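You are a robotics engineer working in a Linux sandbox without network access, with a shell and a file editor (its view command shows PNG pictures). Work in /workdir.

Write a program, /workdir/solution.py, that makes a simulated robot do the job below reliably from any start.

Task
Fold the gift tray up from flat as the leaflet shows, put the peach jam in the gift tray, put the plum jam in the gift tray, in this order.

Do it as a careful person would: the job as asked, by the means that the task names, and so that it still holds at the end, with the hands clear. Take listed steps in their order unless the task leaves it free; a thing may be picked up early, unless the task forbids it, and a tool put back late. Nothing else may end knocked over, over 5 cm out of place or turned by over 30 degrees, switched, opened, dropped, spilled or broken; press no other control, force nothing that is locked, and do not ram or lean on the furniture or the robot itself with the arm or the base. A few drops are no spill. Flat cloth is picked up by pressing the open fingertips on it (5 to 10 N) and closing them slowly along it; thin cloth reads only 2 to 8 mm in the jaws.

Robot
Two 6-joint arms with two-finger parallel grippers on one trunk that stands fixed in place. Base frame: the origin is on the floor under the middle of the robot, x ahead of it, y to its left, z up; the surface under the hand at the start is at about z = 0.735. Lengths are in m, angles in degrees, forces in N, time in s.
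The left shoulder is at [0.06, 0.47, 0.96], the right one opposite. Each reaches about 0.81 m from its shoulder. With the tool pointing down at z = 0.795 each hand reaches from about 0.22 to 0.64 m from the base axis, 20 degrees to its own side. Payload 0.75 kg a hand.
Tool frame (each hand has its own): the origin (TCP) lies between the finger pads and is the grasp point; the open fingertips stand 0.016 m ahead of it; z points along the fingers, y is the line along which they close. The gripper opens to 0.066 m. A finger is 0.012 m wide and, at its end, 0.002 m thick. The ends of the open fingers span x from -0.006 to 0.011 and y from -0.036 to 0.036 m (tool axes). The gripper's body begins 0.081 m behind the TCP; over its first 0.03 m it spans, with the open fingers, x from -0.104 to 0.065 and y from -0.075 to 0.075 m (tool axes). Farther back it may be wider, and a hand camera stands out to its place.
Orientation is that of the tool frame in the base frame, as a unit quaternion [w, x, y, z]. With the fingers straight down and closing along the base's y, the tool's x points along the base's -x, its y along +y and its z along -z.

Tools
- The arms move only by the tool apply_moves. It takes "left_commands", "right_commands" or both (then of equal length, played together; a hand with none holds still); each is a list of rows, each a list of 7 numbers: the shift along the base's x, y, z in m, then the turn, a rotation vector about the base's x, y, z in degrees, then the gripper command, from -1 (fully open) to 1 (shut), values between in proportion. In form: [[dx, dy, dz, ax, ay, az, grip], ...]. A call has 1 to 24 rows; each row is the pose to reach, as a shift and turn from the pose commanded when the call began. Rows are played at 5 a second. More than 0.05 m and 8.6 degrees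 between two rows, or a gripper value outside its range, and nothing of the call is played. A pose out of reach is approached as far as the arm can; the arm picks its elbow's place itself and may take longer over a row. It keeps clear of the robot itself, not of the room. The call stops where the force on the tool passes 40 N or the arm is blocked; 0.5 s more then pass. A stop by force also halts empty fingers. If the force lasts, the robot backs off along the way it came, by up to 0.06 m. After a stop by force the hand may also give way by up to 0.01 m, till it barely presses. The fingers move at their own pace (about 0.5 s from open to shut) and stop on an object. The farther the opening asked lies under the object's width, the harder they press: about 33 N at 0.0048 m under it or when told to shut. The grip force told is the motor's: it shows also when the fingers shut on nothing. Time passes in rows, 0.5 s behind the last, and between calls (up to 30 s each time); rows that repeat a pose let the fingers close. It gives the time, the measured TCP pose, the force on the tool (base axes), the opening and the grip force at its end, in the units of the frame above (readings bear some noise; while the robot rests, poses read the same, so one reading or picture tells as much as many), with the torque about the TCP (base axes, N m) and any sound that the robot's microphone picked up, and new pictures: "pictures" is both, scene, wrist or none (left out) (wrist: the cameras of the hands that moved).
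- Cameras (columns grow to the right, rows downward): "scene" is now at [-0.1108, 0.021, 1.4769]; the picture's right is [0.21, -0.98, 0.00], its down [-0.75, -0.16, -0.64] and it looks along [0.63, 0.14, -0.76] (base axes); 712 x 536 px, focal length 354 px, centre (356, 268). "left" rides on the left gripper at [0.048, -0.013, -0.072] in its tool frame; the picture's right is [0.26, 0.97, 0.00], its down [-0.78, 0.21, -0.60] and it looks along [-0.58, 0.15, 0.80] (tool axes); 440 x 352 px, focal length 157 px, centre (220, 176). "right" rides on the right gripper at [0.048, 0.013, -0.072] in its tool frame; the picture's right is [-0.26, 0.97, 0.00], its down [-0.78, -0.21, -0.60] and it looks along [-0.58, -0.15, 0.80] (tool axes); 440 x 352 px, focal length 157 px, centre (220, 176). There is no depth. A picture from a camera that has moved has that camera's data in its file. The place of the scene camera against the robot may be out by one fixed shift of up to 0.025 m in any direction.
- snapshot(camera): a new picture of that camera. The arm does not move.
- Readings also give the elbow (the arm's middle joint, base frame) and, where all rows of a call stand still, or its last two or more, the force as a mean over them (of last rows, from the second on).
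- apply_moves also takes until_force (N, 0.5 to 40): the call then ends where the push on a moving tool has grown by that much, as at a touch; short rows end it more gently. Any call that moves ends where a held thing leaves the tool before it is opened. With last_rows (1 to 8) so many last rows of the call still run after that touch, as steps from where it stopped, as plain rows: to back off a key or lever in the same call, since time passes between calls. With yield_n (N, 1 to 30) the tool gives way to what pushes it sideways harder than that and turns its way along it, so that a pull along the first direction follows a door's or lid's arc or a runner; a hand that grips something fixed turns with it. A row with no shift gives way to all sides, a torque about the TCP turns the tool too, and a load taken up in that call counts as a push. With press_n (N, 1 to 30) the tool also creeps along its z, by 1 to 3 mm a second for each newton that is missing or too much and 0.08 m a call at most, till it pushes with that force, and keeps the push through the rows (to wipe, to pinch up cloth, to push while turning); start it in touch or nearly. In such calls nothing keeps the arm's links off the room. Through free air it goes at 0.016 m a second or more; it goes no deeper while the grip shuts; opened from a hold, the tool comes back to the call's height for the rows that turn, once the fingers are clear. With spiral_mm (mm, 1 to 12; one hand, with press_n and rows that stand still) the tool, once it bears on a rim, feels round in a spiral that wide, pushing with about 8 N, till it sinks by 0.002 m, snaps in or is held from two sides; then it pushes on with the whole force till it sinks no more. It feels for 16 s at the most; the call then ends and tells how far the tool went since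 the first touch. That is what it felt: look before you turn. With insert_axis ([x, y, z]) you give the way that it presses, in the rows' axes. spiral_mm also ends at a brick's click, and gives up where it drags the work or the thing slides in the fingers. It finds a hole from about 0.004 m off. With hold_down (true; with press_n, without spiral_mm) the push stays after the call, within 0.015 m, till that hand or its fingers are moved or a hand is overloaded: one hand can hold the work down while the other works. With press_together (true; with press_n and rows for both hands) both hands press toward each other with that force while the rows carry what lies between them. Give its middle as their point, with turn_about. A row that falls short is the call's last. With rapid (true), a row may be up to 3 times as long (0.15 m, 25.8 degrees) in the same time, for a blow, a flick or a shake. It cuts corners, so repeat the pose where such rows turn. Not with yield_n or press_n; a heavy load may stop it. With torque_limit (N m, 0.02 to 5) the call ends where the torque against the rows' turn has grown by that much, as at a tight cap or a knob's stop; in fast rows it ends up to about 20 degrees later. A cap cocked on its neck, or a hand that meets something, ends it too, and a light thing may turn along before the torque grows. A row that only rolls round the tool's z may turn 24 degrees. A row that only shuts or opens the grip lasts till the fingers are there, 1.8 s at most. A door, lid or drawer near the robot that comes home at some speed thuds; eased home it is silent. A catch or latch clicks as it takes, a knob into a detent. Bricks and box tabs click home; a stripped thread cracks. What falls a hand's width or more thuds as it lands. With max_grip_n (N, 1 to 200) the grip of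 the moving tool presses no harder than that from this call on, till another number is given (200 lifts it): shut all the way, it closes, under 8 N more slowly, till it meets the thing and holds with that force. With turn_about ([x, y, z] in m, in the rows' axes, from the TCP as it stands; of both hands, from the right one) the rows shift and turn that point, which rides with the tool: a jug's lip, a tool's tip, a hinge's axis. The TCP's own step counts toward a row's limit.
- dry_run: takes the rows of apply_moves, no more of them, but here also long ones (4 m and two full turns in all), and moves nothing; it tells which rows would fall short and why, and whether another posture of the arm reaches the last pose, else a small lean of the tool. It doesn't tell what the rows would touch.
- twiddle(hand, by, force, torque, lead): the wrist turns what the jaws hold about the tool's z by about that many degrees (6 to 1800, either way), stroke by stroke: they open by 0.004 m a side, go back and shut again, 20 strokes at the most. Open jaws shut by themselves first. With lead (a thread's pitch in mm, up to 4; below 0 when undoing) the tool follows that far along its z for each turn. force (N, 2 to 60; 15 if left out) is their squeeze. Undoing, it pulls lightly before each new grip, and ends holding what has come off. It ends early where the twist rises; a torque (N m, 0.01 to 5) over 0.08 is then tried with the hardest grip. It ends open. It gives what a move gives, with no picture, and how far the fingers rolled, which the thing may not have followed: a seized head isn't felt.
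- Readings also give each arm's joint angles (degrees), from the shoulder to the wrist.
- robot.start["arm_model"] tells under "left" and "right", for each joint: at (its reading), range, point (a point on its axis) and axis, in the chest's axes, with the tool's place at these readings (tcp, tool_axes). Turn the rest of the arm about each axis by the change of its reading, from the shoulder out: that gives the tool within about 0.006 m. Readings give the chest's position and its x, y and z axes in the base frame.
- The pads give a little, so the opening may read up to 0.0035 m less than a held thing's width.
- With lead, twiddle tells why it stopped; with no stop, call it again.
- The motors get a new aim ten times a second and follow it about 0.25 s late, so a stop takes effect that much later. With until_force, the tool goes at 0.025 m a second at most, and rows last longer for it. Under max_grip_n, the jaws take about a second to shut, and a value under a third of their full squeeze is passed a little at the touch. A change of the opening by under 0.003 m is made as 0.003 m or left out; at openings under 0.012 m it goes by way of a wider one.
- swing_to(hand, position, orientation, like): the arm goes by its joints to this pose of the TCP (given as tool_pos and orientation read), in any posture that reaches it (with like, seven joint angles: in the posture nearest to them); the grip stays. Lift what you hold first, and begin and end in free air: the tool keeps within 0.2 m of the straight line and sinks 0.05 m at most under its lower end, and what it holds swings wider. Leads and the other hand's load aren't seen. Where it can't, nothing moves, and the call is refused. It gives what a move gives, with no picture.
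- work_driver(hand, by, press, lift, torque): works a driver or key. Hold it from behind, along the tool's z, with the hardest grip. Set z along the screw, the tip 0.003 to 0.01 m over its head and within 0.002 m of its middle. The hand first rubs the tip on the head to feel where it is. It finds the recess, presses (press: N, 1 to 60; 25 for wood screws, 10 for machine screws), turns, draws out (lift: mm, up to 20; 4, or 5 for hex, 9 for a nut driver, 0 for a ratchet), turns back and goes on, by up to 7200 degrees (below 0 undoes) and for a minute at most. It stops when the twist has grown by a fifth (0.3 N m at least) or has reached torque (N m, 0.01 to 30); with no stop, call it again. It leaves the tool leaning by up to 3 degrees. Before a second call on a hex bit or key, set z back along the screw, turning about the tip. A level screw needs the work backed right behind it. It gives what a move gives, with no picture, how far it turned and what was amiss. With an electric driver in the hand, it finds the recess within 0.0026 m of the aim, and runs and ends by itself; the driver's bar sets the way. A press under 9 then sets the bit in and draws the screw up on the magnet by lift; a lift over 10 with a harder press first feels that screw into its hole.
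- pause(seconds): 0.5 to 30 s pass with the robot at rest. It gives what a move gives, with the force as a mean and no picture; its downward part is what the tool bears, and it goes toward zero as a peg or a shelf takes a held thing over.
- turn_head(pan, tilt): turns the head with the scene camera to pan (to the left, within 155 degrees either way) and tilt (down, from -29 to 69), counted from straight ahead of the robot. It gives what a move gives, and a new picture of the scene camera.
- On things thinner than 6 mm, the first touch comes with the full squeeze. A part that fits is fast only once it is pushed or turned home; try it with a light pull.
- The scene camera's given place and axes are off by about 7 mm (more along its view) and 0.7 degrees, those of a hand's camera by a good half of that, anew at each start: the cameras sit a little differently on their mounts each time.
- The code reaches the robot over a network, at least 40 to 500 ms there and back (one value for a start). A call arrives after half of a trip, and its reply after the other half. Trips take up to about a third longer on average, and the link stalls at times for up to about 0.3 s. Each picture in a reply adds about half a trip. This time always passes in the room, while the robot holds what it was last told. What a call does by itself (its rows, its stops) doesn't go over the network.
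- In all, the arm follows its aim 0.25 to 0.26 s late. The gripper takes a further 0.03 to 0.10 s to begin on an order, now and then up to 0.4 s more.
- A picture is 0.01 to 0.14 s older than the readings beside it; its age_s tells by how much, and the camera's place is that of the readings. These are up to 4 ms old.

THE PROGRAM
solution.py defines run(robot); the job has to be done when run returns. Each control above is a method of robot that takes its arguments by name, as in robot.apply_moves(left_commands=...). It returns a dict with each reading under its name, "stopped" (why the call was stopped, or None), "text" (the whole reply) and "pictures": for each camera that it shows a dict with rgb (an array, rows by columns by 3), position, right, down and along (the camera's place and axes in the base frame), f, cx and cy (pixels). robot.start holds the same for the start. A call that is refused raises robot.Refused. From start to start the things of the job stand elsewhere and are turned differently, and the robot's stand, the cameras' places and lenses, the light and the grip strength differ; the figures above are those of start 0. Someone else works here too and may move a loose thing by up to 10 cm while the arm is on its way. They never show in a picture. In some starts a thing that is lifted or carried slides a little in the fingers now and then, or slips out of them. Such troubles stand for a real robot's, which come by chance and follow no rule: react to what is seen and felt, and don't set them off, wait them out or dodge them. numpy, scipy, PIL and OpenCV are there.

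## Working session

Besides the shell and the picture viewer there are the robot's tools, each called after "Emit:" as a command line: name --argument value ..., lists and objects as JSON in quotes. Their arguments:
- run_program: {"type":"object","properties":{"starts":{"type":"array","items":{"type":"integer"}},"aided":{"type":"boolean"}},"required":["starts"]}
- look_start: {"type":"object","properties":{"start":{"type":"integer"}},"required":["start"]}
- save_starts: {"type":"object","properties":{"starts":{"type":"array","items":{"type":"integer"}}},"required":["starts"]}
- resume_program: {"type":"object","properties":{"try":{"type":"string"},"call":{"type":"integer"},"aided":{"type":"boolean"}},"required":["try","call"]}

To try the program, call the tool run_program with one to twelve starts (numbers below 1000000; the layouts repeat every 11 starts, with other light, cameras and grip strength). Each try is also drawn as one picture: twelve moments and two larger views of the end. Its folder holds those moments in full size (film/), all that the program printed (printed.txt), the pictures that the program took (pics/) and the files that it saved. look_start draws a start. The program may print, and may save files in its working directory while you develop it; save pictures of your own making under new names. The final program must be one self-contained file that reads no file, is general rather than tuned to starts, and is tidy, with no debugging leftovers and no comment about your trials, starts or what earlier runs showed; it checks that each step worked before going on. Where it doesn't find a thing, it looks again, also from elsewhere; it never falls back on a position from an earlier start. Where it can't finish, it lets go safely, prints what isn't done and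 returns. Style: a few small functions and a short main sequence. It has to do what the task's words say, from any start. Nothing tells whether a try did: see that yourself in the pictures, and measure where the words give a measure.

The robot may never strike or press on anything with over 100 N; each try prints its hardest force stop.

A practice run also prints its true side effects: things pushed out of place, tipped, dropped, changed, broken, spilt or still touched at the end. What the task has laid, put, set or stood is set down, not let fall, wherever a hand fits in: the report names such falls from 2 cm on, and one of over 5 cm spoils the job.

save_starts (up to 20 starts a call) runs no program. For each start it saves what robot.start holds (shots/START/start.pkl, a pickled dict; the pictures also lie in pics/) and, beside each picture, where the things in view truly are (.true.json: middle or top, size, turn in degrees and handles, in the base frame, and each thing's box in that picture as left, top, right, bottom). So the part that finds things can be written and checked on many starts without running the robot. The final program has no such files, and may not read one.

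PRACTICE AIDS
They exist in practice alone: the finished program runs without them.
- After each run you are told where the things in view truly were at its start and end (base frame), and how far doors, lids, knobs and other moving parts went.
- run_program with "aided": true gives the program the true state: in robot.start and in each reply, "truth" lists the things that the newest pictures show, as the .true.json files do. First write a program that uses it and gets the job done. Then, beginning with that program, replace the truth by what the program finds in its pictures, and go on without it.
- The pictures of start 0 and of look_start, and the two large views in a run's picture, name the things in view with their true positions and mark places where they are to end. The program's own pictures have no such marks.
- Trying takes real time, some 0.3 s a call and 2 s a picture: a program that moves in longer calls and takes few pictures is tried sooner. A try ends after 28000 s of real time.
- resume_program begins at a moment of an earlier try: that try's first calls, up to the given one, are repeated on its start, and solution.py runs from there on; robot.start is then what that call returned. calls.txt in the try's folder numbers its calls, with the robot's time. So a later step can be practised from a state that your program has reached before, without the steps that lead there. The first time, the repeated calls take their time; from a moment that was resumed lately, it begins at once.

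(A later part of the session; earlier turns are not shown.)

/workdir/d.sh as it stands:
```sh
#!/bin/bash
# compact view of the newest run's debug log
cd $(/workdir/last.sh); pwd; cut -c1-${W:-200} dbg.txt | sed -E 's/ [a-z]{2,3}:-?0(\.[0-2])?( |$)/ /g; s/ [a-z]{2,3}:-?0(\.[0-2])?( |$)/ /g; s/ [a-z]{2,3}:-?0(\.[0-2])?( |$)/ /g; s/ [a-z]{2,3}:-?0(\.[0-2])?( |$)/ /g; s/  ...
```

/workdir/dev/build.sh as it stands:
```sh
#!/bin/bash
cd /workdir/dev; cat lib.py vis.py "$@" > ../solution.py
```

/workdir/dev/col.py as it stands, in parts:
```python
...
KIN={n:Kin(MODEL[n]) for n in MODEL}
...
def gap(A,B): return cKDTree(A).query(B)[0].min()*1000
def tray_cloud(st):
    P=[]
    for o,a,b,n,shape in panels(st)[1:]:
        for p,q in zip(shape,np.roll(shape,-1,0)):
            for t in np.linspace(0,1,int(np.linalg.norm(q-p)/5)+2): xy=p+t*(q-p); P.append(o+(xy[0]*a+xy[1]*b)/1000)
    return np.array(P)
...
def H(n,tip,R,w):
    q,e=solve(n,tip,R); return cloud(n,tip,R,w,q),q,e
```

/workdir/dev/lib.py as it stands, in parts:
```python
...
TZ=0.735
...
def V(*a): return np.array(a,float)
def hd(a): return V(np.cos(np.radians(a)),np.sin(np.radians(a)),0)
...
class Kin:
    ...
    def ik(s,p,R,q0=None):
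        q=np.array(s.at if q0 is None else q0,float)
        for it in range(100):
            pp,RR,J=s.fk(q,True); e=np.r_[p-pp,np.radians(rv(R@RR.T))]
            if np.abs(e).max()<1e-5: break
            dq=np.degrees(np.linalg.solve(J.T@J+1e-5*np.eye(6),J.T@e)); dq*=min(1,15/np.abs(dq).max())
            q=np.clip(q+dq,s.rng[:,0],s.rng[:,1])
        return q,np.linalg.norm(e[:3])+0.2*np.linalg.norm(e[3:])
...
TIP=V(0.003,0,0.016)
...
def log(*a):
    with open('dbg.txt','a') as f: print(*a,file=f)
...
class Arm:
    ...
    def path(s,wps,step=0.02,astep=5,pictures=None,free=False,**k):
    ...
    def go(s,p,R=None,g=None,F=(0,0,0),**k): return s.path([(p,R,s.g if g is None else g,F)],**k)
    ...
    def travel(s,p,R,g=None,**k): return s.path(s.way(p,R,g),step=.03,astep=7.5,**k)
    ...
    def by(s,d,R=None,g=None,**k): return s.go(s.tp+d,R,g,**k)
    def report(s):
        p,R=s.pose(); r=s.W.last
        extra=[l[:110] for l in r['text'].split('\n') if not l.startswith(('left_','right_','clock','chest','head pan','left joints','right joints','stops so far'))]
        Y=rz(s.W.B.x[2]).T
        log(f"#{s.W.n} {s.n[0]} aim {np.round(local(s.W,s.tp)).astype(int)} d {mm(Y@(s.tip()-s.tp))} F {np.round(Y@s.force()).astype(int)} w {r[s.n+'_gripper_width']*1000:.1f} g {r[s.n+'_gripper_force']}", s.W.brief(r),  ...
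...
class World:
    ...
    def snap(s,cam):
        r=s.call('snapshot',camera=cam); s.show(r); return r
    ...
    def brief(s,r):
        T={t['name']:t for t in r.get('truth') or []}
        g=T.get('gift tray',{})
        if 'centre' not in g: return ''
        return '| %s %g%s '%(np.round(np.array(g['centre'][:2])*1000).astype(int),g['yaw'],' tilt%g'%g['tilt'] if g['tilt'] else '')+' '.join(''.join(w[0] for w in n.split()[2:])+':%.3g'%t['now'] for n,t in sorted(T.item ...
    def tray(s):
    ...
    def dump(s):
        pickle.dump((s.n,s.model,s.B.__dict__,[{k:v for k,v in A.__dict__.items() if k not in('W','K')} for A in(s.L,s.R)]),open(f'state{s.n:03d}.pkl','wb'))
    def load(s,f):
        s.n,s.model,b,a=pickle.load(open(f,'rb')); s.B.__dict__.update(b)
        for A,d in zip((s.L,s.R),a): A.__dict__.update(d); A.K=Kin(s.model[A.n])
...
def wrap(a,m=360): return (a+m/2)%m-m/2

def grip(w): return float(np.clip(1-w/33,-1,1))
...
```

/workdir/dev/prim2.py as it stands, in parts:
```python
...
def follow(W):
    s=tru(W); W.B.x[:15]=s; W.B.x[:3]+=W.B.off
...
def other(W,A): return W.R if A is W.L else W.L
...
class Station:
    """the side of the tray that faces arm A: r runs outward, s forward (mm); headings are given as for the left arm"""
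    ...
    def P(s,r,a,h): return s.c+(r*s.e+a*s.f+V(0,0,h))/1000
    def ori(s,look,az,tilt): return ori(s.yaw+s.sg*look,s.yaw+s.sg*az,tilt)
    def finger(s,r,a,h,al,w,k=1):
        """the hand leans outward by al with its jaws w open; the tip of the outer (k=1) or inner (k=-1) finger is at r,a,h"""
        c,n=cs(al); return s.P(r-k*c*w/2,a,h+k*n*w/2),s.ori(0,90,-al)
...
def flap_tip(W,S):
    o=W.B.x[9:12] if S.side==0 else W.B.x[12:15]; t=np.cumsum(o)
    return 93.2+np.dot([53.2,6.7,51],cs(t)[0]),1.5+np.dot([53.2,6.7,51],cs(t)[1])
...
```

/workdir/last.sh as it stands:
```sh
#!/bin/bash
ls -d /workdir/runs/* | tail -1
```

```bash
cd /workdir/runs; for d in 035_start0 039_start0; do cut -c1-170 $d/dbg.txt | sed -E 's/ +/ /g; s/\[ /[/g; s/ [a-z]{3}:-?[0-9.]+//g' | grep -E "w:(1[0-9][0-9]|[6-9][0-9])" | head -22; done; cat /workdir/dev/des6.py; cat /workdir/dev/col.py
```

```text
#38 l aim [-15 77 48] d [0.2 -3.2 -2.3] F [-14 14 -2] w 2.4 g 8.0 | [417 -59] -11 bw:67.1
#39 l aim [-15 77 48] d [-0.1 -4. -2.7] F [-11 10 -2] w 2.4 g 7.4 | [417 -59] -11 bw:68.3
#42 l aim [25 28 32] d [6.3 8.4 0. ] F [-16 14 5] w 0.0 g 26.2 | [417 -59] -11 bw:126
#43 l aim [25 28 32] d [6.8 7.1 -0.6] F [-9 10 4] w 0.0 g 25.0 | [417 -59] -11 bw:128
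#44 l aim [25 102 80] d [0.7 0.4 0.1] F [-2 0 -7] w 0.0 g 25.8 | [417 -59] -11 bw:74.4
#45 r aim [-17 -13 90] d [0.8 -0.7 -0.8] F [-1 -1 -7] w 0.0 g 24.2 | [417 -59] -11 bw:74.3
#46 l aim [-15 15 20] d [-1.9 1.5 -3.6] F [-5 5 4] w 0.0 g 25.5 | [417 -59] -11 bw:74.3
#47 l aim [-15 15 4] d [0.2 0.6 1. ] F [14 -11 26] w 0.0 g 25.6 | [418 -60] -11 bw:69.3
#48 r aim [-15 -87 31] d [0.9 1.1 1.4] F [1 2 4] w 59.6 g 0.0 | [418 -60] -11 bw:69.3
#49 r aim [-15 -87 16] d [0.8 0.7 0.8] F [2 4 4] w 59.6 g 0.0 | [418 -60] -11 bw:69.3
#50 r aim [-15 -87 7] d [0.5 -1. 0.2] F [-1 -3 14] w 59.6 g 1.5 | [418 -60] -11 bw:69.3
#51 r aim [-15 -87 7] d [0.8 -4. -1. ] F [-3 -9 15] w 52.0 g 2.3 | [418 -60] -11 bw:69.3
#52 r aim [-15 -85 6] d [1.4 -2.7 -0.7] F [-7 -21 12] w 43.6 g 7.9 | [418 -60] -11 bw:69.3
#53 r aim [-15 -81 26] d [3.9 -5.2 -7.3] F [1 -14 -9] w 34.8 g 8.1 | [420 -56] -10 bw:69.3 fw:15.8
#54 r aim [-15 -79 29] d [4.3 -5.2 -6.8] F [-2 -18 -8] w 34.4 g 7.9 | [420 -55] -10 bw:69.3 fw:20.3
#55 r aim [-15 -76 34] d [5.5 -3.1 -0.8] F [-4 -20 -3] w 31.2 g 8.2 | [421 -54] -9 bw:69.3 fw:33.9
#56 r aim [-15 -62 50] d [2.8 13.6 12.7] F [-6 -10 2] w 9.6 g 0.0 | [421 -54] -9 bw:69.3 fw:30.2
#57 r aim [-15 -62 50] d [2.2 15. 13.7] F [-6 -8 1] w 0.0 g 0.0 | [421 -54] -9 bw:69.3 fw:30.2
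#58 r aim [-15 -102 60] d [-0.6 0.7 -1.3] F [8 10 -5] w 65.6 g 0.0 | [421 -55] -9 bw:69.3 fw:30.2
#59 r aim [25 -117 11] d [1.2 -0.4 1.1] F [-7 -6 5] w 0.0 g 26.3 | [421 -55] -9 bw:69.3 fw:30.2
#60 r aim [25 -28 32] d [4. -3. 0.2] F [-6 -12 6] w 0.0 g 25.7 | [421 -55] -9 bw:69.3 fw:133
#61 r aim [25 -28 32] d [3.9 -2. -0.8] F [-4 -9 5] w 0.0 g 25.5 | [421 -55] -9 bw:69.3 fw:135
#67 l aim [-31 90 90] d [2.3 -1.2 0.9] F [13 -9 -4] w 0.0 g 26.2 | [421 -56] -9 bw:69.3 fw:78.5
#68 r aim [-15 -8 20] d [-1.5 -1.5 -1.4] F [0 -1 4] w 0.0 g 25.4 | [421 -56] -9 bw:69.3 fw:78.5
#69 r aim [-15 -8 4] d [-0.7 -0.5 0.6] F [-5 -5 15] w 0.0 g 25.5 | [422 -55] -9 bw:69.3 fw:76.3
#70 l aim [25 89 34] d [0. 0.4 0.8] F [-13 7 4] w 0.0 g 26.2 | [422 -55] -9 bw:69.3 fw:76.3
#71 l aim [25 25 30] d [3.9 5.9 0.8] F [-17 14 7] w 0.0 g 25.7 | [422 -55] -9 bw:135 fw:76.3
#72 l aim [25 25 30] d [3.7 5. -0.1] F [-12 11 7] w 0.0 g 25.3 | [422 -55] -9 bw:137 fw:76.3
#73 l aim [25 102 80] d [1.3 0.5 0.8] F [-2 1 -6] w 0.0 g 25.6 | [422 -55] -9 bw:80.9 fw:76.3
#74 r aim [-15 -8 90] d [0.2 0.2 -0.2] F [-1 -1 -7] w 0.0 g 26.0 | [422 -55] -9 bw:80.9 fw:76.3
#75 l aim [-96 195 165] d [2.4 -0.9 1.4] F [10 -6 -3] w 0.0 g 25.9 | [422 -55] -9 bw:80.9 fw:76.3
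#76 r aim [-9 -85 115] d [0.3 -0. -2. ] F [10 12 -4] w 0.0 g 26.1 | [422 -55] -9 bw:80.9 fw:76.3
#77 r aim [0 -58 25] d [0.3 -0.6 -0. ] F [1 1 4] w 36.0 g 0.0 | [422 -55] -9 bw:80.9 fw:76.3
#78 r aim [0 -58 25] d [-0.5 -0.6 -2.7] F [1 2 5] w 2.0 g 32.6 | [422 -56] -9 bw:80.5 fw:89
#79 r aim [-26 -57 25] d [0.4 -0.9 0.6] F [2 4 5] w 1.6 g 32.9 | [333 -109] 91 tilt2 bw:80.5 fw:88
#80 r aim [-26 -57 25] d [-0.2 -1.5 -0.9] F [1 1 4] w 29.6 g 0.0 | [332 -109] 91 bw:80.5 fw:78.6
#81 r aim [-26 -57 90] d [0.1 -0.5 -3. ] F [-1 -2 -8] w 29.6 g 0.1 | [332 -109] 91 bw:80.5 fw:78.6
#82 r aim [-9 -6 90] d [0. -0.7 -1.6] F [9 -9 -4] w 0.0 g 26.1 | [332 -109] 91 bw:80.5 fw:78.6
#83 r aim [-10 0 90] d [0.3 0.4 -0.8] F [9 -9 -3] w 0.0 g 26.0 | [332 -109] 91 bw:80.5 fw:78.6
#84 l aim [150 0 90] d [0.4 -1. 1.8] F [9 6 3] w 0.0 g 26.2 | [332 -109] 91 bw:80.5 fw:78.6
#85 l aim [150 0 70] d [-1.3 -1.2 1.5] F [-3 -2 4] w 0.0 g 25.7 | [332 -109] 91 bw:80.5 fw:78.6
 TRUTH | [332 -109] 91 bw:80.5 fw:78.6
#89 r aim [-10 0 20] d [0.7 0.9 1.1] F [1 -3 4] w 0.0 g 25.4 | [332 -109] 91 bw:80.5 fw:78.6
#90 r aim [-10 0 4] d [1.1 1.7 1.7] F [-2 6 20] w 0.0 g 25.8 | [333 -109] 91 bw:80.5 fw:78.6
__name__='x'
exec(open('/workdir/dev/des3.py').read())
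c=(.422,-.056); P=frameP(c,1)
Wc=worker(P,20,22,30,38,0)
for r in (-5,-15):
  for look in (-70,-90,-45):
    C,q,e=H('right',P(r,-15,4),ori(look,90,22),0); t=cKDTree(Wc); d,i=t.query(C); k=d.argmin(); print(r,look,d.min()*1000,(C[k]-V(*c,TZ))*1000)
exec(open('/workdir/dev/lib.py').read()); exec(open('/workdir/dev/vis.py').read())
from scipy.spatial import cKDTree
def box(x,y,z,st=7):
    g=[np.linspace(a,b,max(2,int(np.ceil((b-a)/st))+1)) for a,b in(x,y,z)]
    P=np.stack(np.meshgrid(*g,indexing='ij'),-1).reshape(-1,3)
    return P[np.any((P==[x[0],y[0],z[0]])|(P==[x[1],y[1],z[1]]),1)]
def body(side):
    s=1 if side=='left' else -1
    rail=box((-27,27),(-75,75),(-112,-81)); rail[:,0]*=1-0.4*np.abs(rail[:,1])/75
    return np.r_[rail,box((-27,27),(-27,27),(-160,-112)),box((-22,22),(-35,35),(-225,-160)),box((-104,-58),(-23,23),(-128,-85)),box((-58,-27),(-15,15),(-128,-100)),box((25,60),(-s*13-10,-s*13+10),(-90,-62))]/1000
def fingers(w,upto=16):
    P=[]
    for z in np.arange(-81,upto+.1,6):
        t=(16-z)/97
        for s in(1,-1):
            for x in np.linspace(-2-18*t,8+14*t,4):
                for y in np.linspace(w/2,w/2+2+40*t,4): P.append((x,s*y,z))
    return np.array(P)/1000
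BODY={n:body(n) for n in('left','right')}
KIN={n:Kin(MODEL[n]) for n in MODEL}
def solve(n,tip,R):
    K=KIN[n]; p=tip-R@TIP; az=np.degrees(np.arctan2(p[1]-K.pt[0][1],p[0]-.06)); sg=-1 if n=='left' else 1
    look=np.degrees(np.arctan2(-R[1,0],-R[0,0]))
    best=None
    for q6 in (wrap(sg*az*1.0-look*(1 if n=='right' else -1)),):
        q,e=K.ik(p,R,[sg*az,50,70,0,70,q6])
        best=(q,e)
    return best
def cloud(n,tip,R,w,q):
    p=tip-R@TIP; P=np.r_[BODY[n],fingers(w)]@R.T+p
    K=KIN[n]; wr=p-R[:,2]*.2
    Rq=rot(K.ax[0],q[0]-K.at[0]); el=K.pt[1]+Rq@rot(K.ax[1],q[1]-K.at[1])@(K.pt[2]-K.pt[1])
    d=(el-wr)/np.linalg.norm(el-wr); a=np.cross(d,[0,0,1]); a/=np.linalg.norm(a); b=np.cross(d,a)
    F=[wr+d*t+.032*(a*np.cos(f)+b*np.sin(f)) for t in np.arange(-.02,.3,.012) for f in np.arange(0,6.28,.5)]
    return np.r_[P,F]
def gap(A,B): return cKDTree(A).query(B)[0].min()*1000
def tray_cloud(st):
    P=[]
    for o,a,b,n,shape in panels(st)[1:]:
        for p,q in zip(shape,np.roll(shape,-1,0)):
            for t in np.linspace(0,1,int(np.linalg.norm(q-p)/5)+2): xy=p+t*(q-p); P.append(o+(xy[0]*a+xy[1]*b)/1000)
    return np.array(P)
def cs(a): return np.cos(np.radians(a)),np.sin(np.radians(a))
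def H(n,tip,R,w):
    q,e=solve(n,tip,R); return cloud(n,tip,R,w,q),q,e
```

```bash
cd /workdir/dev; cat >> prim2.py <<'E'
def clamp(W,A,v,lean,r=-30,tilt=20,N=14):
    S=Station(W,A); H=other(W,A); o=S.ori(-90,90,tilt); P=lambda v,h:S.P(r,v,h); k=np.sign(v)
    H.path([(P(v+k*lean*.5,90),o,grip(40)),(P(v+k*lean*.4,25),o,grip(40))],free=True); H.path([(P(v,25),o,1)],max_grip_n=25)
    H.path([(P(v,25),o,1,V(0,0,-N),'soft')]*2)
def roll2(W,A):
    S=Station(W,A); f=lambda r,h,al,w,N=0:(*S.finger(r,0,h,al,w,-1),grip(w),V(0,0,-N)); r,h=flap_tip(W,S)
    A.path([f(max(r,135)+14,h+15,35,60),f(max(r,135)+14,80,35,60)],free=True)
    A.path([f(112,82,35,60),f(88,82,35,60),f(68,77,35,60),f(58,68,34,52,2)],step=.012)
    for w in [f(64,60,32,42,4),f(68,54,30,36,8),f(68,49,28,35,10),f(66,43,26,37,8),f(63,36,22,38,6),f(63,29,17,36,5),f(67,21,10,31,4),f(72,17,6,25,2),f(77,16,4,20,1),f(81,15,3,15,0)]: A.path([w],step=.012)
    W.dump()
    for G in(8,200): A.path([(*S.finger(89.5,0,15,2,0),1)]*3,max_grip_n=G)
    W.snap(A.n); W.dump()
    A.path([(A.tp,None,1),(A.tp,None,grip(40))],max_grip_n=200); A.by(V(0,0,.065))
E
cat > e35.py <<'E'
def run(robot):
    W=World(robot); L,R=W.L,W.R; B=W.B
    W.load('/workdir/runs/053_start0/state168.pkl'); follow(W); W.quiet=False; S=Station(W,L); A=L
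    clamp(W,L,57,17); follow(W); W.dump(); roll2(W,L); W.dump()
E
./build.sh prim.py prim2.py e35.py
```

```text
(no output)
```

Emit:
resume_program --try "053_start0" --call 168 --aided true

```text
start 0: the program ran to its end; ended at 365 s after 20 calls; force stops 0; side effects: gift tray front is still touched; picture: runs/056_start0/film.png
truly, at the start (base frame, m): gift tray middle [0.42, -0.012, 0.736], turned -66.0 degrees; peach jam middle [0.559, 0.241, 0.782], turned 71.0 degrees; gift tray inside top [0.423, -0.01, 0.738], turned -66.0 degrees; plum jam middle [0.461, 0.292, 0.782], turned 51.0 degrees; gift tray front wall middle [0.344, -0.047, 0.736], turned to -0.0 degrees (shut 90.0, open 0.0); gift tray right front ear middle [0.393, -0.15, 0.736], turned to -0.0 degrees (shut 90.0, open 0.0); gift tray left front ear middle [0.298, 0.058, 0.736], turned to -0.0 degrees (shut 90.0, open 0.0); gift tray right outer wall middle [0.469, -0.121, 0.736], turned to 0.0 degrees (shut 90.0, open 0.0); gift tray left outer wall middle [0.37, 0.097, 0.736], turned to 0.0 degrees (shut 90.0, open 0.0); gift tray right wall top middle [0.482, -0.148, 0.736], turned to -0.0 degrees (shut 90.0, open 0.0); gift tray back wall middle [0.495, 0.022, 0.736], turned to -0.0 degrees (shut 90.0, open 0.0); gift tray left wall top middle [0.358, 0.124, 0.736], turned to -0.0 degrees (shut 90.0, open 0.0); gift tray right inner wall middle [0.494, -0.175, 0.736], turned to -0.0 degrees (shut 90.0, open 0.0); gift tray right back ear middle [0.542, -0.083, 0.736], turned to -0.0 degrees (shut 90.0, open 0.0); gift tray left back ear middle [0.447, 0.126, 0.736], turned to 0.0 degrees (shut 90.0, open 0.0); gift tray left inner wall middle [0.345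, 0.151, 0.736], turned to -0.0 degrees (shut 90.0, open 0.0)
truly, at the end (base frame, m): gift tray middle [0.325, -0.109, 0.737], turned 90.0 degrees; peach jam middle [0.559, 0.241, 0.782], turned 71.0 degrees; gift tray inside top [0.321, -0.109, 0.738], turned 90.0 degrees; plum jam middle [0.461, 0.292, 0.782], turned 51.0 degrees; gift tray right inner wall middle [0.325, -0.005, 0.797], turned to 61.8 degrees (shut 90.0, open 0.0); gift tray front wall middle [0.382, -0.109, 0.763], turned to 89.0 degrees (shut 90.0, open 0.0); gift tray right wall top middle [0.325, 0.017, 0.781], turned to 38.5 degrees (shut 90.0, open 0.0); gift tray left front ear middle [0.358, -0.203, 0.762], turned to 80.2 degrees (shut 90.0, open 0.0); gift tray right outer wall middle [0.325, 0.001, 0.757], turned to 51.2 degrees (shut 90.0, open 0.0); gift tray right back ear middle [0.289, -0.015, 0.765], turned to 79.7 degrees (shut 90.0, open 0.0); gift tray left outer wall middle [0.326, -0.229, 0.737], turned to 0.4 degrees (shut 90.0, open 0.0); gift tray left back ear middle [0.289, -0.205, 0.765], turned to 77.2 degrees (shut 90.0, open 0.0); gift tray back wall middle [0.265, -0.109, 0.763], turned to 81.2 degrees (shut 90.0, open 0.0); gift tray left wall top middle [0.326, -0.259, 0.737], turned to -0.1 degrees (shut 90.0, open 0.0); gift tray left inner wall middle [0.326, -0.288, 0.737], turned to 0.0 degrees (shut 90.0, open 0.0); small jam board middle [0.51, 0.267, 0.741], turned 63.0 degrees
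truly, parts that move: gift tray front wall turns from 90 (shut) to 0 (open) degrees: -0 at the start, -0 to 89.1 on the way, 89 at the end; gift tray right front ear turns from 90 (shut) to 0 (open) degrees: -0 at the start, -0 to 94 on the way, 85.9 at the end; gift tray left front ear turns from 90 (shut) to 0 (open) degrees: -0 at the start, -0 to 80.4 on the way, 80.2 at the end; gift tray right outer wall turns from 90 (shut) to 0 (open) degrees: 0 at the start, 0 to 90.6 on the way, 51.2 at the end; gift tray left outer wall turns from 90 (shut) to 0 (open) degrees: 0 at the start, 0 to 0.8 on the way, 0.4 at the end; gift tray right wall top turns from 90 (shut) to 0 (open) degrees: -0 at the start, -0.1 to 76.4 on the way, 38.5 at the end; gift tray back wall turns from 90 (shut) to 0 (open) degrees: -0 at the start, -0 to 91.5 on the way, 81.2 at the end; gift tray left wall top turns from 90 (shut) to 0 (open) degrees: -0 at the start, -0.1 to -0 on the way, -0.1 at the end
```

```bash
cd /workdir; W=250 ./d.sh | sed -E 's/ l[bf]e:[0-9.]+//g'
```

```text
/workdir/runs/056_start0
#169 r aim [-30 -64 25] d [-0.3 -0.4 -1.2] F [1 -3 4] w 39.6 g 0.0 | [325 -110] 90 bw:81.2 fw:73.2 rbe:79.3 rfe:79.1 riw:1.5 row:49.8 rwt:17.1
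#170 r aim [-30 -57 25] d [0.6 0.4 -1.4] F [4 -6 1] w 2.4 g 15.8 | [326 -109] 90 bw:80.9 fw:88.9 rbe:79 rfe:85.4 riw:1.4 row:48.3 rwt:17
#171 r aim [-30 -57 25] d [0.4 0.3 -2.3] F [1 2 13] w 1.6 g 33.3 | [325 -109] 90 bw:80.9 fw:89 rbe:79 rfe:85.5 riw:1.4 row:48.3 rwt:17
#172 l aim [190 0 63] d [-1.4 -0.7 1.5] F [0 -2 4] w 60.0 g 0.1 | [325 -109] 90 bw:80.9 fw:89 rbe:79 rfe:85.5 riw:1.4 row:48.3 rwt:17
#173 l aim [80 0 54] d [2.5 -1.7 -1.7] F [12 6 5] w 51.6 g 0.1 | [325 -109] 90 bw:78.4 fw:89 rbe:96.2 rfe:90.1 riw:11 row:90.5 rwt:63.2
#174 l aim [82 0 49] d [-0.4 -1.2 0.3] F [8 5 6] w 42.4 g 0.7 | [325 -109] 90 bw:78.9 fw:89 rbe:90.9 rfe:89.2 riw:14.8 row:86.3 rwt:74.7
#175 l aim [84 0 45] d [-1.6 -1.3 0.8] F [5 4 8] w 37.2 g 3.4 | [325 -109] 90 bw:79.5 fw:89 rbe:88 rfe:89 riw:25.9 row:84.2 rwt:76.4
#176 l aim [84 0 41] d [2. -1.2 -4.3] F [4 3 4] w 35.2 g 3.2 | [325 -109] 90 bw:79.7 fw:89 rbe:88.5 rfe:89.2 riw:64.2 row:86.3 rwt:65.6
#177 l aim [83 0 35] d [3.2 0.2 -4.8] F [9 6 6] w 38.4 g 1.7 | [325 -109] 90 bw:80.1 fw:88.9 rbe:88.9 rfe:89.3 riw:70.3 row:87.5 rwt:69
#178 l aim [81 0 29] d [2.1 0.7 -4.4] F [10 6 4] w 38.0 g 0.9 | [325 -109] 90 bw:80.3 fw:88.9 rbe:88.9 rfe:89.3 riw:72.6 row:87.6 rwt:69.5
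#179 l aim [80 0 24] d [2. 1. -4.6] F [12 7 5] w 35.2 g 1.1 | [325 -109] 90 bw:80.5 fw:89 rbe:89 rfe:89.3 riw:79.6 row:88 rwt:69.1
#180 l aim [82 0 18] d [1.3 0.9 -2.7] F [12 8 5] w 31.6 g 0.3 | [325 -109] 90 bw:80.7 fw:89 rbe:89.1 rfe:89.4 riw:86.7 row:88.3 rwt:68.5
#181 l aim [84 0 16] d [-0.7 1. -1.5] F [13 8 4] w 24.8 g 0.8 | [325 -109] 90 bw:80.9 fw:89 rbe:89.2 rfe:89.4 riw:92.6 row:88.6 rwt:68.4
#182 l aim [87 0 15] d [-0.8 1.3 -1.7] F [13 8 2] w 20.0 g 1.4 | [325 -109] 90 bw:81.2 fw:89 rbe:89.2 rfe:89.4 riw:99.4 row:89 rwt:68.2
#183 l aim [88 0 15] d [-0.8 1.1 -1.4] F [16 9 3] w 14.0 g 2.0 | [325 -109] 90 bw:81.6 fw:89.1 rbe:89.5 rfe:89.5 riw:105 row:89.4 rwt:68.7
#184 l aim [90 0 15] d [0.4 1.2 -2.] F [15 10 2] w 8.4 g 19.0 | [325 -109] 90 bw:82 fw:89.1 rbe:89.9 rfe:89.6 riw:110 row:90 rwt:70
#185 l aim [90 0 15] d [0.4 1.1 -2.] F [14 8 2] w 8.4 g 19.3 | [325 -109] 90 bw:82.2 fw:89.1 rbe:89.9 rfe:89.6 riw:110 row:90 rwt:70
 TRUTH | [325 -109] 90 bw:82.3 fw:89.1 rbe:89.9 rfe:89.6 riw:110 row:90 rwt:70
#187 l aim [90 0 15] d [0.3 1.1 -2.] F [10 5 3] w 39.6 g 0.2 | [325 -109] 90 bw:82.5 fw:89.1 rbe:89.2 rfe:89.4 riw:97.3 row:88.5 rwt:63.2
#188 l aim [90 0 80] d [0.2 1.6 -1.1] F [2 0 -6] w 39.6 g 0.0 | [325 -109] 90 bw:81.2 fw:89 rbe:79.7 rfe:85.9 riw:61.8 row:51.3 rwt:38.5
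188 365.2 s apply_moves
```

```bash
cd /workdir/dev; sed -i "s/':%.3g'%t\['now'\]/':%.4g'%t['now']/" lib.py; cat > e36.py <<'E'
def run(robot):
    W=World(robot); L,R=W.L,W.R; B=W.B
    W.load('/workdir/runs/056_start0/state183.pkl'); follow(W); W.quiet=False; S=Station(W,L); A=L
    A.path([(*S.finger(80,0,36,3,16,-1),grip(16))]*2)
    A.path([(*S.finger(89.5,0,36,2,0),1)]*3,max_grip_n=4)
    for h,N in((33,6),(30,10),(26,12),(22,14),(18,14),(14,14),(10,14)):
        A.path([(*S.finger(89.5,0,h,2,0),1,V(0,0,-N),'soft')]*2)
    W.snap('left'); W.dump()
    A.path([(A.tp,None,1,V(0,0,0),'soft'),(A.tp,None,grip(40))],max_grip_n=200); A.by(V(0,0,.065))
E
./build.sh prim.py prim2.py e36.py
```

```text
(no output)
```

Emit:
resume_program --try "056_start0" --call 183 --aided true

```text
start 0: the program ran to its end; ended at 375 s after 12 calls; force stops 0; side effects: gift tray front is still touched; picture: runs/057_start0/film.png
truly, at the start (base frame, m): gift tray middle [0.42, -0.012, 0.736], turned -66.0 degrees; peach jam middle [0.559, 0.241, 0.782], turned 71.0 degrees; gift tray inside top [0.423, -0.01, 0.738], turned -66.0 degrees; plum jam middle [0.461, 0.292, 0.782], turned 51.0 degrees; gift tray front wall middle [0.344, -0.047, 0.736], turned to -0.0 degrees (shut 90.0, open 0.0); gift tray right front ear middle [0.393, -0.15, 0.736], turned to -0.0 degrees (shut 90.0, open 0.0); gift tray left front ear middle [0.298, 0.058, 0.736], turned to -0.0 degrees (shut 90.0, open 0.0); gift tray right outer wall middle [0.469, -0.121, 0.736], turned to 0.0 degrees (shut 90.0, open 0.0); gift tray left outer wall middle [0.37, 0.097, 0.736], turned to 0.0 degrees (shut 90.0, open 0.0); gift tray right wall top middle [0.482, -0.148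, 0.736], turned to -0.0 degrees (shut 90.0, open 0.0); gift tray back wall middle [0.495, 0.022, 0.736], turned to -0.0 degrees (shut 90.0, open 0.0); gift tray left wall top middle [0.358, 0.124, 0.736], turned to -0.0 degrees (shut 90.0, open 0.0); gift tray right inner wall middle [0.494, -0.175, 0.736], turned to -0.0 degrees (shut 90.0, open 0.0); gift tray right back ear middle [0.542, -0.083, 0.736], turned to -0.0 degrees (shut 90.0, open 0.0); gift tray left back ear middle [0.447, 0.126, 0.736], turned to 0.0 degrees (shut 90.0, open 0.0); gift tray left inner wall middle [0.345, 0.151, 0.736], turned to -0.0 degrees (shut 90.0, open 0.0)
truly, at the end (base frame, m): gift tray middle [0.325, -0.109, 0.737], turned 90.0 degrees; peach jam middle [0.559, 0.241, 0.782], turned 71.0 degrees; gift tray inside top [0.321, -0.109, 0.738], turned 90.0 degrees; plum jam middle [0.461, 0.292, 0.782], turned 51.0 degrees; gift tray right inner wall middle [0.325, -0.006, 0.796], turned to 65.3 degrees (shut 90.0, open 0.0); gift tray front wall middle [0.382, -0.109, 0.763], turned to 88.8 degrees (shut 90.0, open 0.0); gift tray right wall top middle [0.325, 0.017, 0.782], turned to 38.5 degrees (shut 90.0, open 0.0); gift tray left front ear middle [0.358, -0.203, 0.762], turned to 80.2 degrees (shut 90.0, open 0.0); gift tray right outer wall middle [0.325, 0.001, 0.757], turned to 51.4 degrees (shut 90.0, open 0.0); gift tray right back ear middle [0.289, -0.015, 0.765], turned to 79.8 degrees (shut 90.0, open 0.0); gift tray left outer wall middle [0.326, -0.229, 0.737], turned to 0.5 degrees (shut 90.0, open 0.0); gift tray left back ear middle [0.289, -0.204, 0.765], turned to 77.2 degrees (shut 90.0, open 0.0); gift tray back wall middle [0.265, -0.109, 0.763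], turned to 81.2 degrees (shut 90.0, open 0.0); gift tray left wall top middle [0.326, -0.259, 0.737], turned to -0.1 degrees (shut 90.0, open 0.0); gift tray left inner wall middle [0.326, -0.288, 0.737], turned to 0.0 degrees (shut 90.0, open 0.0); small jam board middle [0.51, 0.267, 0.741], turned 63.0 degrees
truly, parts that move: gift tray front wall turns from 90 (shut) to 0 (open) degrees: -0 at the start, -0 to 91.6 on the way, 88.8 at the end; gift tray right front ear turns from 90 (shut) to 0 (open) degrees: -0 at the start, -0 to 90.1 on the way, 85.7 at the end; gift tray left front ear turns from 90 (shut) to 0 (open) degrees: -0 at the start, -0 to 80.3 on the way, 80.2 at the end; gift tray right outer wall turns from 90 (shut) to 0 (open) degrees: 0 at the start, 0 to 90.5 on the way, 51.4 at the end; gift tray left outer wall turns from 90 (shut) to 0 (open) degrees: 0 at the start, 0 to 0.8 on the way, 0.5 at the end; gift tray right wall top turns from 90 (shut) to 0 (open) degrees: -0 at the start, -0 to 76.4 on the way, 38.5 at the end; gift tray back wall turns from 90 (shut) to 0 (open) degrees: -0 at the start, -0 to 82.7 on the way, 81.2 at the end; gift tray left wall top turns from 90 (shut) to 0 (open) degrees: -0 at the start, -0.1 to -0 on the way, -0.1 at the end
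```

```bash
cd /workdir; W=280 ./d.sh | sed -E 's/ l[bf]e:[0-9.]+//g'
```

```text
/workdir/runs/057_start0
#184 l aim [88 0 36] d [-0.8 1.4 -0.2] F [-2 0 -8] w 15.2 g 2.9 | [326 -109] 90 tilt3 bw:81.7 fw:91.6 rbe:89.3 rfe:89.5 riw:103.6 row:89 rwt:61.7
#185 l aim [90 0 36] d [-0.9 1.7 -0.3] F [15 9 2] w 12.0 g 2.5 | [325 -109] 90 tilt1 bw:81.7 fw:90.5 rbe:89.4 rfe:89.5 riw:109.5 row:89.5 rwt:62.7
#186 l aim [90 0 33] d [-0. 2.2 -1.6] F [1 1 8] w 9.2 g 6.0 | [325 -109] 90 bw:82.3 fw:89.1 rbe:89.9 rfe:89.6 riw:112.8 row:90.1 rwt:67.1
#187 l aim [90 0 30] d [0.1 1.7 -3.4] F [-5 -3 10] w 9.6 g 3.6 | [325 -109] 90 bw:82.5 fw:89.1 rbe:89.6 rfe:89.6 riw:112.4 row:90.1 rwt:67.6
#188 l aim [90 0 26] d [0.4 2.8 -4.8] F [-2 2 8] w 9.6 g 4.7 | [325 -109] 90 bw:82.6 fw:89.1 rbe:89.6 rfe:89.6 riw:111.3 row:90 rwt:68.7
#189 l aim [90 0 22] d [0.7 3.2 -6.4] F [-6 -1 8] w 9.6 g 4.2 | [325 -109] 90 bw:82.6 fw:89.1 rbe:89.6 rfe:89.6 riw:110.9 row:90 rwt:69.2
#190 l aim [90 0 18] d [0.7 3.3 -6.5] F [-6 -3 9] w 9.6 g 4.4 | [325 -109] 90 bw:82.7 fw:89.1 rbe:89.6 rfe:89.6 riw:110.5 row:90 rwt:69.5
#191 l aim [90 0 14] d [0.8 3.3 -6.5] F [-6 -3 9] w 9.6 g 4.5 | [325 -109] 90 bw:82.7 fw:89.1 rbe:89.6 rfe:89.6 riw:110.2 row:90 rwt:69.9
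#192 l aim [90 0 10] d [0.8 3.9 -6.4] F [-4 -1 8] w 9.6 g 4.1 | [325 -109] 90 bw:82.7 fw:89.1 rbe:89.6 rfe:89.6 riw:110.1 row:90 rwt:70
 TRUTH | [325 -109] 90 bw:82.7 fw:89.1 rbe:89.6 rfe:89.6 riw:110.1 row:90 rwt:70
#194 l aim [90 0 10] d [0.8 3.7 -6.7] F [-1 1 2] w 40.4 g 0.5 | [325 -109] 90 bw:82.7 fw:89 rbe:89.2 rfe:89.4 riw:99.2 row:88.6 rwt:62.5
#195 l aim [90 0 75] d [-0.8 1. -1.4] F [1 1 -6] w 40.4 g 0.1 | [325 -109] 90 bw:81.2 fw:88.8 rbe:79.8 rfe:85.7 riw:65.3 row:51.4 rwt:38.5
195 375.0 s apply_moves
```

```bash
cd /workdir/dev; cat > des9.py <<'E'
__name__='x'
exec(open('/workdir/dev/col.py').read())
def mk(c,sg):
    e=hd(90*sg); f=hd(0)
    P=lambda r,a,h:V(*c,TZ)+(r*e+a*f+V(0,0,h))/1000
    O=lambda look,az,tilt:ori(sg*look,sg*az,tilt)
    return P,O
for c,sg in(((.33,-.11),1),((.33,-.11),-1),((.35,-.03),-1)):
  P,O=mk(c,sg); wn,hn=('left','right') if sg>0 else('right','left')
  for aw in (0,15,28):
    Wc,q,e=H(wn,P(89.5,aw,12),O(0,90,-2),9)
    out=[]
    for look,az,tilt in((-135,45,35),(-120,60,35),(-120,45,30),(-150,45,30),(-150,30,30),(-90,45,35),(-180,45,30)):
        C,q2,e2=H(hn,P(88,-40,57),O(look,az,tilt),0); out.append('%4.0f%s'%(gap(Wc,C),'*' if e2>1e-3 else ' '))
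    print(c,sg,aw,round(e,4),*out)
E
python3 des9.py
```

```text
(0.33, -0.11) 1 0 0.0    2     1     1     1     1     1*    0 
(0.33, -0.11) 1 15 0.0    2     2     1     2     2     1*    1 
(0.33, -0.11) 1 28 0.0    8     4     6     8    10    10*   13 
(0.33, -0.11) -1 0 0.0    2     1     1*    1*    1*    1*    0*
(0.33, -0.11) -1 15 0.0    2     2     1*    2*    2*    1*    1*
(0.33, -0.11) -1 28 0.0    8     4     6*    8*   10*   10*   13*
(0.35, -0.03) -1 0 0.0    2     1     1     1     1     1*    0 
(0.35, -0.03) -1 15 0.0    2     2     1     2     2     1*    1 
(0.35, -0.03) -1 28 0.0    8     4     6     8    10    10*   13 
```

```bash
cd /workdir/dev; cat > des9.py <<'E'
__name__='x'
exec(open('/workdir/dev/col.py').read())
def solve(n,tip,R):
    sg=1 if n=='left' else -1
    wr=tip-R[:,2]*.2; az=np.degrees(np.arctan2(wr[1]-sg*.47,wr[0]-.06)); look=np.degrees(np.arctan2(-R[1,0],-R[0,0]))
    return KIN[n].ik(tip-R@TIP,R,[-sg*az,40,80,0,60,wrap(-sg*(az-look))])
def mk(c,sg):
    e=hd(90*sg); f=hd(0)
    P=lambda r,a,h:V(*c,TZ)+(r*e+a*f+V(0,0,h))/1000
    O=lambda look,az,tilt:ori(sg*look,sg*az,tilt)
    return P,O
if __name__=='x':
 for c,sg in(((.33,-.11),1),((.33,-.11),-1)):
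  P,O=mk(c,sg); wn,hn=('left','right') if sg>0 else('right','left')
  st=np.r_[c,90,90,90,90,90,90,90,(90,90,90,0,0,0) if sg>0 else (90,)*6]; TC=tray_cloud(st); TC=TC[np.abs(TC[:,1]-c[1]-sg*.09)>.015]
  for aw,ah in ((15,-35),(25,-35),(30,-40)):
    Wc,q,e=H(wn,P(89.5,aw,12),O(0,90,-2),9)
    out=[]
    for look,az,tilt in((90,90,60),(90,90,70),(75,75,55),(60,60,45),(60,60,55),(45,45,35),(45,45,45),(30,30,35),(0,0,30)):
        C,q2,e2=H(hn,P(88,ah,58),O(look,az,tilt),0); out.append('%4.0f/%2.0f%s'%(gap(Wc,C),gap(TC,C),'*' if e2>1e-3 else ' '))
    print(c,sg,aw,ah,round(e,4),*out)
E
python3 des9.py
```

```text
(0.33, -0.11) 1 15 -35 0.0    2/ 2     6/ 2     4/ 7     3/13     5/10     1/17     3/14     1/17     1/17 
(0.33, -0.11) 1 25 -35 0.0    4/ 2    11/ 2     7/ 7     4/13     8/10     3/17     5/14     4/17     2/17 
(0.33, -0.11) 1 30 -40 0.0    4/ 2    14/ 1     8/ 8     8/12    13/ 8     9/15    13/12    14/14     4/15 
(0.33, -0.11) -1 15 -35 0.0    2/ 2     6/ 2     4/ 7     3/13     5/10     1/17*    3/14     1/17*    1/17*
(0.33, -0.11) -1 25 -35 0.0    4/ 2    11/ 2     7/ 7     4/13     8/10     3/17*    5/14     4/17*    2/17*
(0.33, -0.11) -1 30 -40 0.0    4/ 2    14/ 1     8/ 8     8/12    13/ 8     9/15    13/12    14/14*    8/15*
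```

```bash
cd /workdir/dev; cat > e37.py <<'E'
def run(robot):
    W=World(robot); L,R=W.L,W.R; B=W.B
    W.load('/workdir/runs/056_start0/state183.pkl'); follow(W); W.quiet=False; S=Station(W,L); A=L; H=R
    A.path([(*S.finger(79,30,15,3,17,-1),grip(17))]*2)
    A.path([(*S.finger(89.5,30,15,2,0),1)]*3,max_grip_n=8)
    H.path([(H.tp,None,1,V(0,0,0),'soft'),(H.tp,None,grip(30))],max_grip_n=200); H.by(V(0,0,.07)); H.go(S.P(-90,0,130))
    o=S.ori(45,45,45); H.travel(S.P(0,-80,120),o,g=1); H.path([(S.P(70,-55,75),o),(S.P(87,-40,66),o)],free=True); W.snap('right'); W.dump()
    H.go(S.P(87,-40,58))
    for N in(4,8,12,16,20,25,30): H.path([(S.P(87,-40,58),o,1,V(0,0,-N),'soft')]*3)
    W.snap('right'); W.dump()
    H.path([(H.tp,None,1,V(0,0,0),'soft'),(S.P(70,-55,75),o),(S.P(0,-80,120),o)])
    A.path([(A.tp,None,1,V(0,0,0),'soft'),(A.tp,None,grip(40))],max_grip_n=200); A.by(V(0,0,.065))
E
./build.sh prim.py prim2.py e37.py
```

```text
(no output)
```

Emit:
resume_program --try "056_start0" --call 183 --aided true

```text
start 0: the program crashed; ended at 378 s after 12 calls; force stops 0; side effects: gift tray right side is still touched; gift tray right inner is still touched; picture: runs/058_start0/film.png
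truly, at the start (base frame, m): gift tray middle [0.42, -0.012, 0.736], turned -66.0 degrees; peach jam middle [0.559, 0.241, 0.782], turned 71.0 degrees; gift tray inside top [0.423, -0.01, 0.738], turned -66.0 degrees; plum jam middle [0.461, 0.292, 0.782], turned 51.0 degrees; gift tray front wall middle [0.344, -0.047, 0.736], turned to -0.0 degrees (shut 90.0, open 0.0); gift tray right front ear middle [0.393, -0.15, 0.736], turned to -0.0 degrees (shut 90.0, open 0.0); gift tray left front ear middle [0.298, 0.058, 0.736], turned to -0.0 degrees (shut 90.0, open 0.0); gift tray right outer wall middle [0.469, -0.121, 0.736], turned to 0.0 degrees (shut 90.0, open 0.0); gift tray left outer wall middle [0.37, 0.097, 0.736], turned to 0.0 degrees (shut 90.0, open 0.0); gift tray right wall top middle [0.482, -0.148, 0.736], turned to -0.0 degrees (shut 90.0, open 0.0); gift tray back wall middle [0.495, 0.022, 0.736], turned to -0.0 degrees (shut 90.0, open 0.0); gift tray left wall top middle [0.358, 0.124, 0.736], turned to -0.0 degrees (shut 90.0, open 0.0); gift tray right inner wall middle [0.494, -0.175, 0.736], turned to -0.0 degrees (shut 90.0, open 0.0); gift tray right back ear middle [0.542, -0.083, 0.736], turned to -0.0 degrees (shut 90.0, open 0.0); gift tray left back ear middle [0.447, 0.126, 0.736], turned to 0.0 degrees (shut 90.0, open 0.0); gift tray left inner wall middle [0.345, 0.151, 0.736], turned to -0.0 degrees (shut 90.0, open 0.0)
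truly, at the end (base frame, m): gift tray middle [0.332, -0.109, 0.739], turned 90.0 degrees; peach jam middle [0.559, 0.241, 0.782], turned 71.0 degrees; gift tray inside top [0.328, -0.109, 0.741], turned 90.0 degrees; plum jam middle [0.461, 0.292, 0.782], turned 51.0 degrees; gift tray right outer wall middle [0.332, -0.015, 0.763], turned to 90.0 degrees (shut 90.0, open 0.0); gift tray right inner wall middle [0.332, -0.021, 0.766], turned to 111.3 degrees (shut 90.0, open 0.0); gift tray right wall top middle [0.332, -0.017, 0.791], turned to 68.7 degrees (shut 90.0, open 0.0); gift tray right back ear middle [0.297, -0.018, 0.765], turned to 89.6 degrees (shut 90.0, open 0.0); gift tray back wall middle [0.272, -0.108, 0.766], turned to 82.6 degrees (shut 90.0, open 0.0); gift tray front wall middle [0.389, -0.108, 0.766], turned to 89.2 degrees (shut 90.0, open 0.0); gift tray left front ear middle [0.364, -0.202, 0.768], turned to 80.2 degrees (shut 90.0, open 0.0); gift tray left outer wall middle [0.331, -0.229, 0.744], turned to 0.4 degrees (shut 90.0, open 0.0); gift tray left inner wall middle [0.331, -0.288, 0.746], turned to 0.0 degrees (shut 90.0, open 0.0); small jam board middle [0.51, 0.267, 0.741], turned 63.0 degrees
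truly, parts that move: gift tray front wall turns from 90 (shut) to 0 (open) degrees: -0 at the start, -0 to 89.4 on the way, 89.2 at the end; gift tray right front ear turns from 90 (shut) to 0 (open) degrees: -0 at the start, -0 to -0 on the way, -0 at the end; gift tray left front ear turns from 90 (shut) to 0 (open) degrees: -0 at the start, -0 to 80.2 on the way, 80.2 at the end; gift tray right outer wall turns from 90 (shut) to 0 (open) degrees: 0 at the start, 0 to 90.1 on the way, 90 at the end; gift tray left outer wall turns from 90 (shut) to 0 (open) degrees: 0 at the start, 0 to 0.4 on the way, 0.4 at the end; gift tray right wall top turns from 90 (shut) to 0 (open) degrees: -0 at the start, -0 to 68.7 on the way, 68.7 at the end; gift tray back wall turns from 90 (shut) to 0 (open) degrees: -0 at the start, -0 to 82.6 on the way, 82.6 at the end; gift tray left wall top turns from 90 (shut) to 0 (open) degrees: -0 at the start, -0.1 to -0 on the way, -0.1 at the end
Traceback (most recent call last):
  File "solution.py", line 620, in run
    for N in(4,8,12,16,20,25,30): H.path([(S.P(87,-40,58),o,1,V(0,0,-N),'soft')]*3)
                                  ~~~~~~^^^^^^^^^^^^^^^^^^^^^^^^^^^^^^^^^^^^^^^^^^^
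  File "solution.py", line 107, in path
    if not s.took(ch[-1],r,free): break
           ~~~~~~^^^^^^^^^^^^^^^
  File "solution.py", line 92, in took
    s.report(); raise RuntimeError('stopped')
                ^^^^^^^^^^^^^^^^^^^^^^^^^^^^^
RuntimeError: stopped
```

```bash
cd /workdir; W=280 ./d.sh | sed -E 's/ l[bf]e:[0-9.]+//g'
```

```text
/workdir/runs/058_start0
#184 l aim [88 -30 15] d [-1.4 3.8 -1.6] F [17 14 3] w 17.2 g 1.2 | [328 -109] 89 bw:81.8 fw:89.4 rbe:89.4 riw:104.4 row:89.2 rwt:65.4
#185 l aim [90 -30 15] d [-0. 3. -2.6] F [7 5 5] w 8.4 g 19.1 | [328 -109] 89 bw:82.1 fw:89.4 rbe:89.7 riw:112.9 row:90.1 rwt:67
#186 r aim [-31 -57 25] d [-0.5 -0.7 -1.9] F [-3 5 3] w 30.0 g 0.1 | [330 -109] 89 tilt1 bw:82.4 fw:89.3 rbe:89.6 riw:112.5 row:90.1 rwt:67.4
#187 r aim [-31 -57 95] d [-0.3 -0.3 -2.2] F [-2 1 -9] w 30.0 g 0.0 | [330 -109] 90 tilt1 bw:82.4 fw:89.3 rbe:89.6 riw:112.3 row:90.1 rwt:67.7
#188 r aim [-90 0 130] d [0.9 0.4 -1.6] F [7 -8 -4] w 30.0 g 0.0 | [330 -109] 90 tilt1 bw:82.5 fw:89.3 rbe:89.6 riw:112.2 row:90.1 rwt:67.8
#189 r aim [0 80 120] d [0.5 0.3 0.4] F [10 0 -5] w 0.0 g 26.3 | [331 -109] 90 tilt1 bw:82.5 fw:89.3 rbe:89.6 riw:112.2 row:90.1 rwt:67.8
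#190 r aim [87 40 66] d [0.7 1.4 0.] F [-9 4 5] w 0.0 g 25.3 | [331 -109] 90 tilt1 bw:82.5 fw:89.2 rbe:89.6 riw:112.1 row:90.1 rwt:67.8
 TRUTH | [331 -109] 90 tilt1 bw:82.5 fw:89.2 rbe:89.6 riw:112.1 row:90.1 rwt:67.8
#192 r aim [87 40 58] d [3.5 -0.3 2.6] F [-5 3 6] w 0.0 g 26.0 | [332 -109] 90 tilt1 bw:82.5 fw:89.2 rbe:89.6 riw:111.9 row:90.1 rwt:68
#193 r aim [87 40 58] d [1.7 -0.7 -0.2] F [1 0 5] w 0.0 g 25.8 | [332 -109] 90 tilt2 bw:82.5 fw:89.2 rbe:89.6 riw:111.6 row:90 rwt:68.4
#194 r aim [87 40 58] d [0.5 -0.3 -2.2] F [1 -2 6] w 0.0 g 25.4 | [332 -109] 90 tilt2 bw:82.5 fw:89.2 rbe:89.6 riw:111.4 row:90 rwt:68.6
#195 r aim [87 40 58] d [0.1 -0.2 -2.8] F [0 0 7] w 0.0 g 25.6 | [332 -109] 90 tilt2 bw:82.6 fw:89.2 rbe:89.6 riw:111.3 row:90 rwt:68.7 right hand out of reach, approached as far as the arm can: row 1 (row 1: the arm would meet the robot's body; 
195 378.4 s apply_moves
           ~~~~~~^^^^^^^^^^^^^^^
  File "solution.py", line 92, in took
    s.report(); raise RuntimeError('stopped')
                ^^^^^^^^^^^^^^^^^^^^^^^^^^^^^
RuntimeError: stopped
```

```bash
cd /workdir/dev; sed -i 's/extra=\[l\[:110\]/extra=[l[:200]/' lib.py; cat > e38.py <<'E'
def run(robot):
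    W=World(robot); L,R=W.L,W.R; B=W.B
    W.load('/workdir/runs/058_start0/state191.pkl'); follow(W); W.quiet=False; S=Station(W,L); A=L; H=R
    for d in (-.012,-.02,-.03):
        r=robot.dry_run(right_commands=[[0,0,d,0,0,0,1]]); log(d,r['text'][:300])
    o=S.ori(60,60,55); H.go(S.P(75,-45,75),o); H.go(S.P(87,-40,62),o); H.go(S.P(87,-40,58),o)
    try:
        for N in(8,16,22,28,34): H.path([(S.P(87,-40,58),o,1,V(0,0,-N),'soft')]*3)
    except RuntimeError: pass
    W.snap('right'); W.snap('scene'); W.dump()
    H.path([(H.tp,None,1,V(0,0,0),'soft'),(S.P(70,-55,75),o),(S.P(0,-80,120),o)])
    A.path([(A.tp,None,1,V(0,0,0),'soft'),(A.tp,None,grip(40))],max_grip_n=200); A.by(V(0,0,.065))
E
./build.sh prim.py prim2.py e38.py
```

```text
(no output)
```

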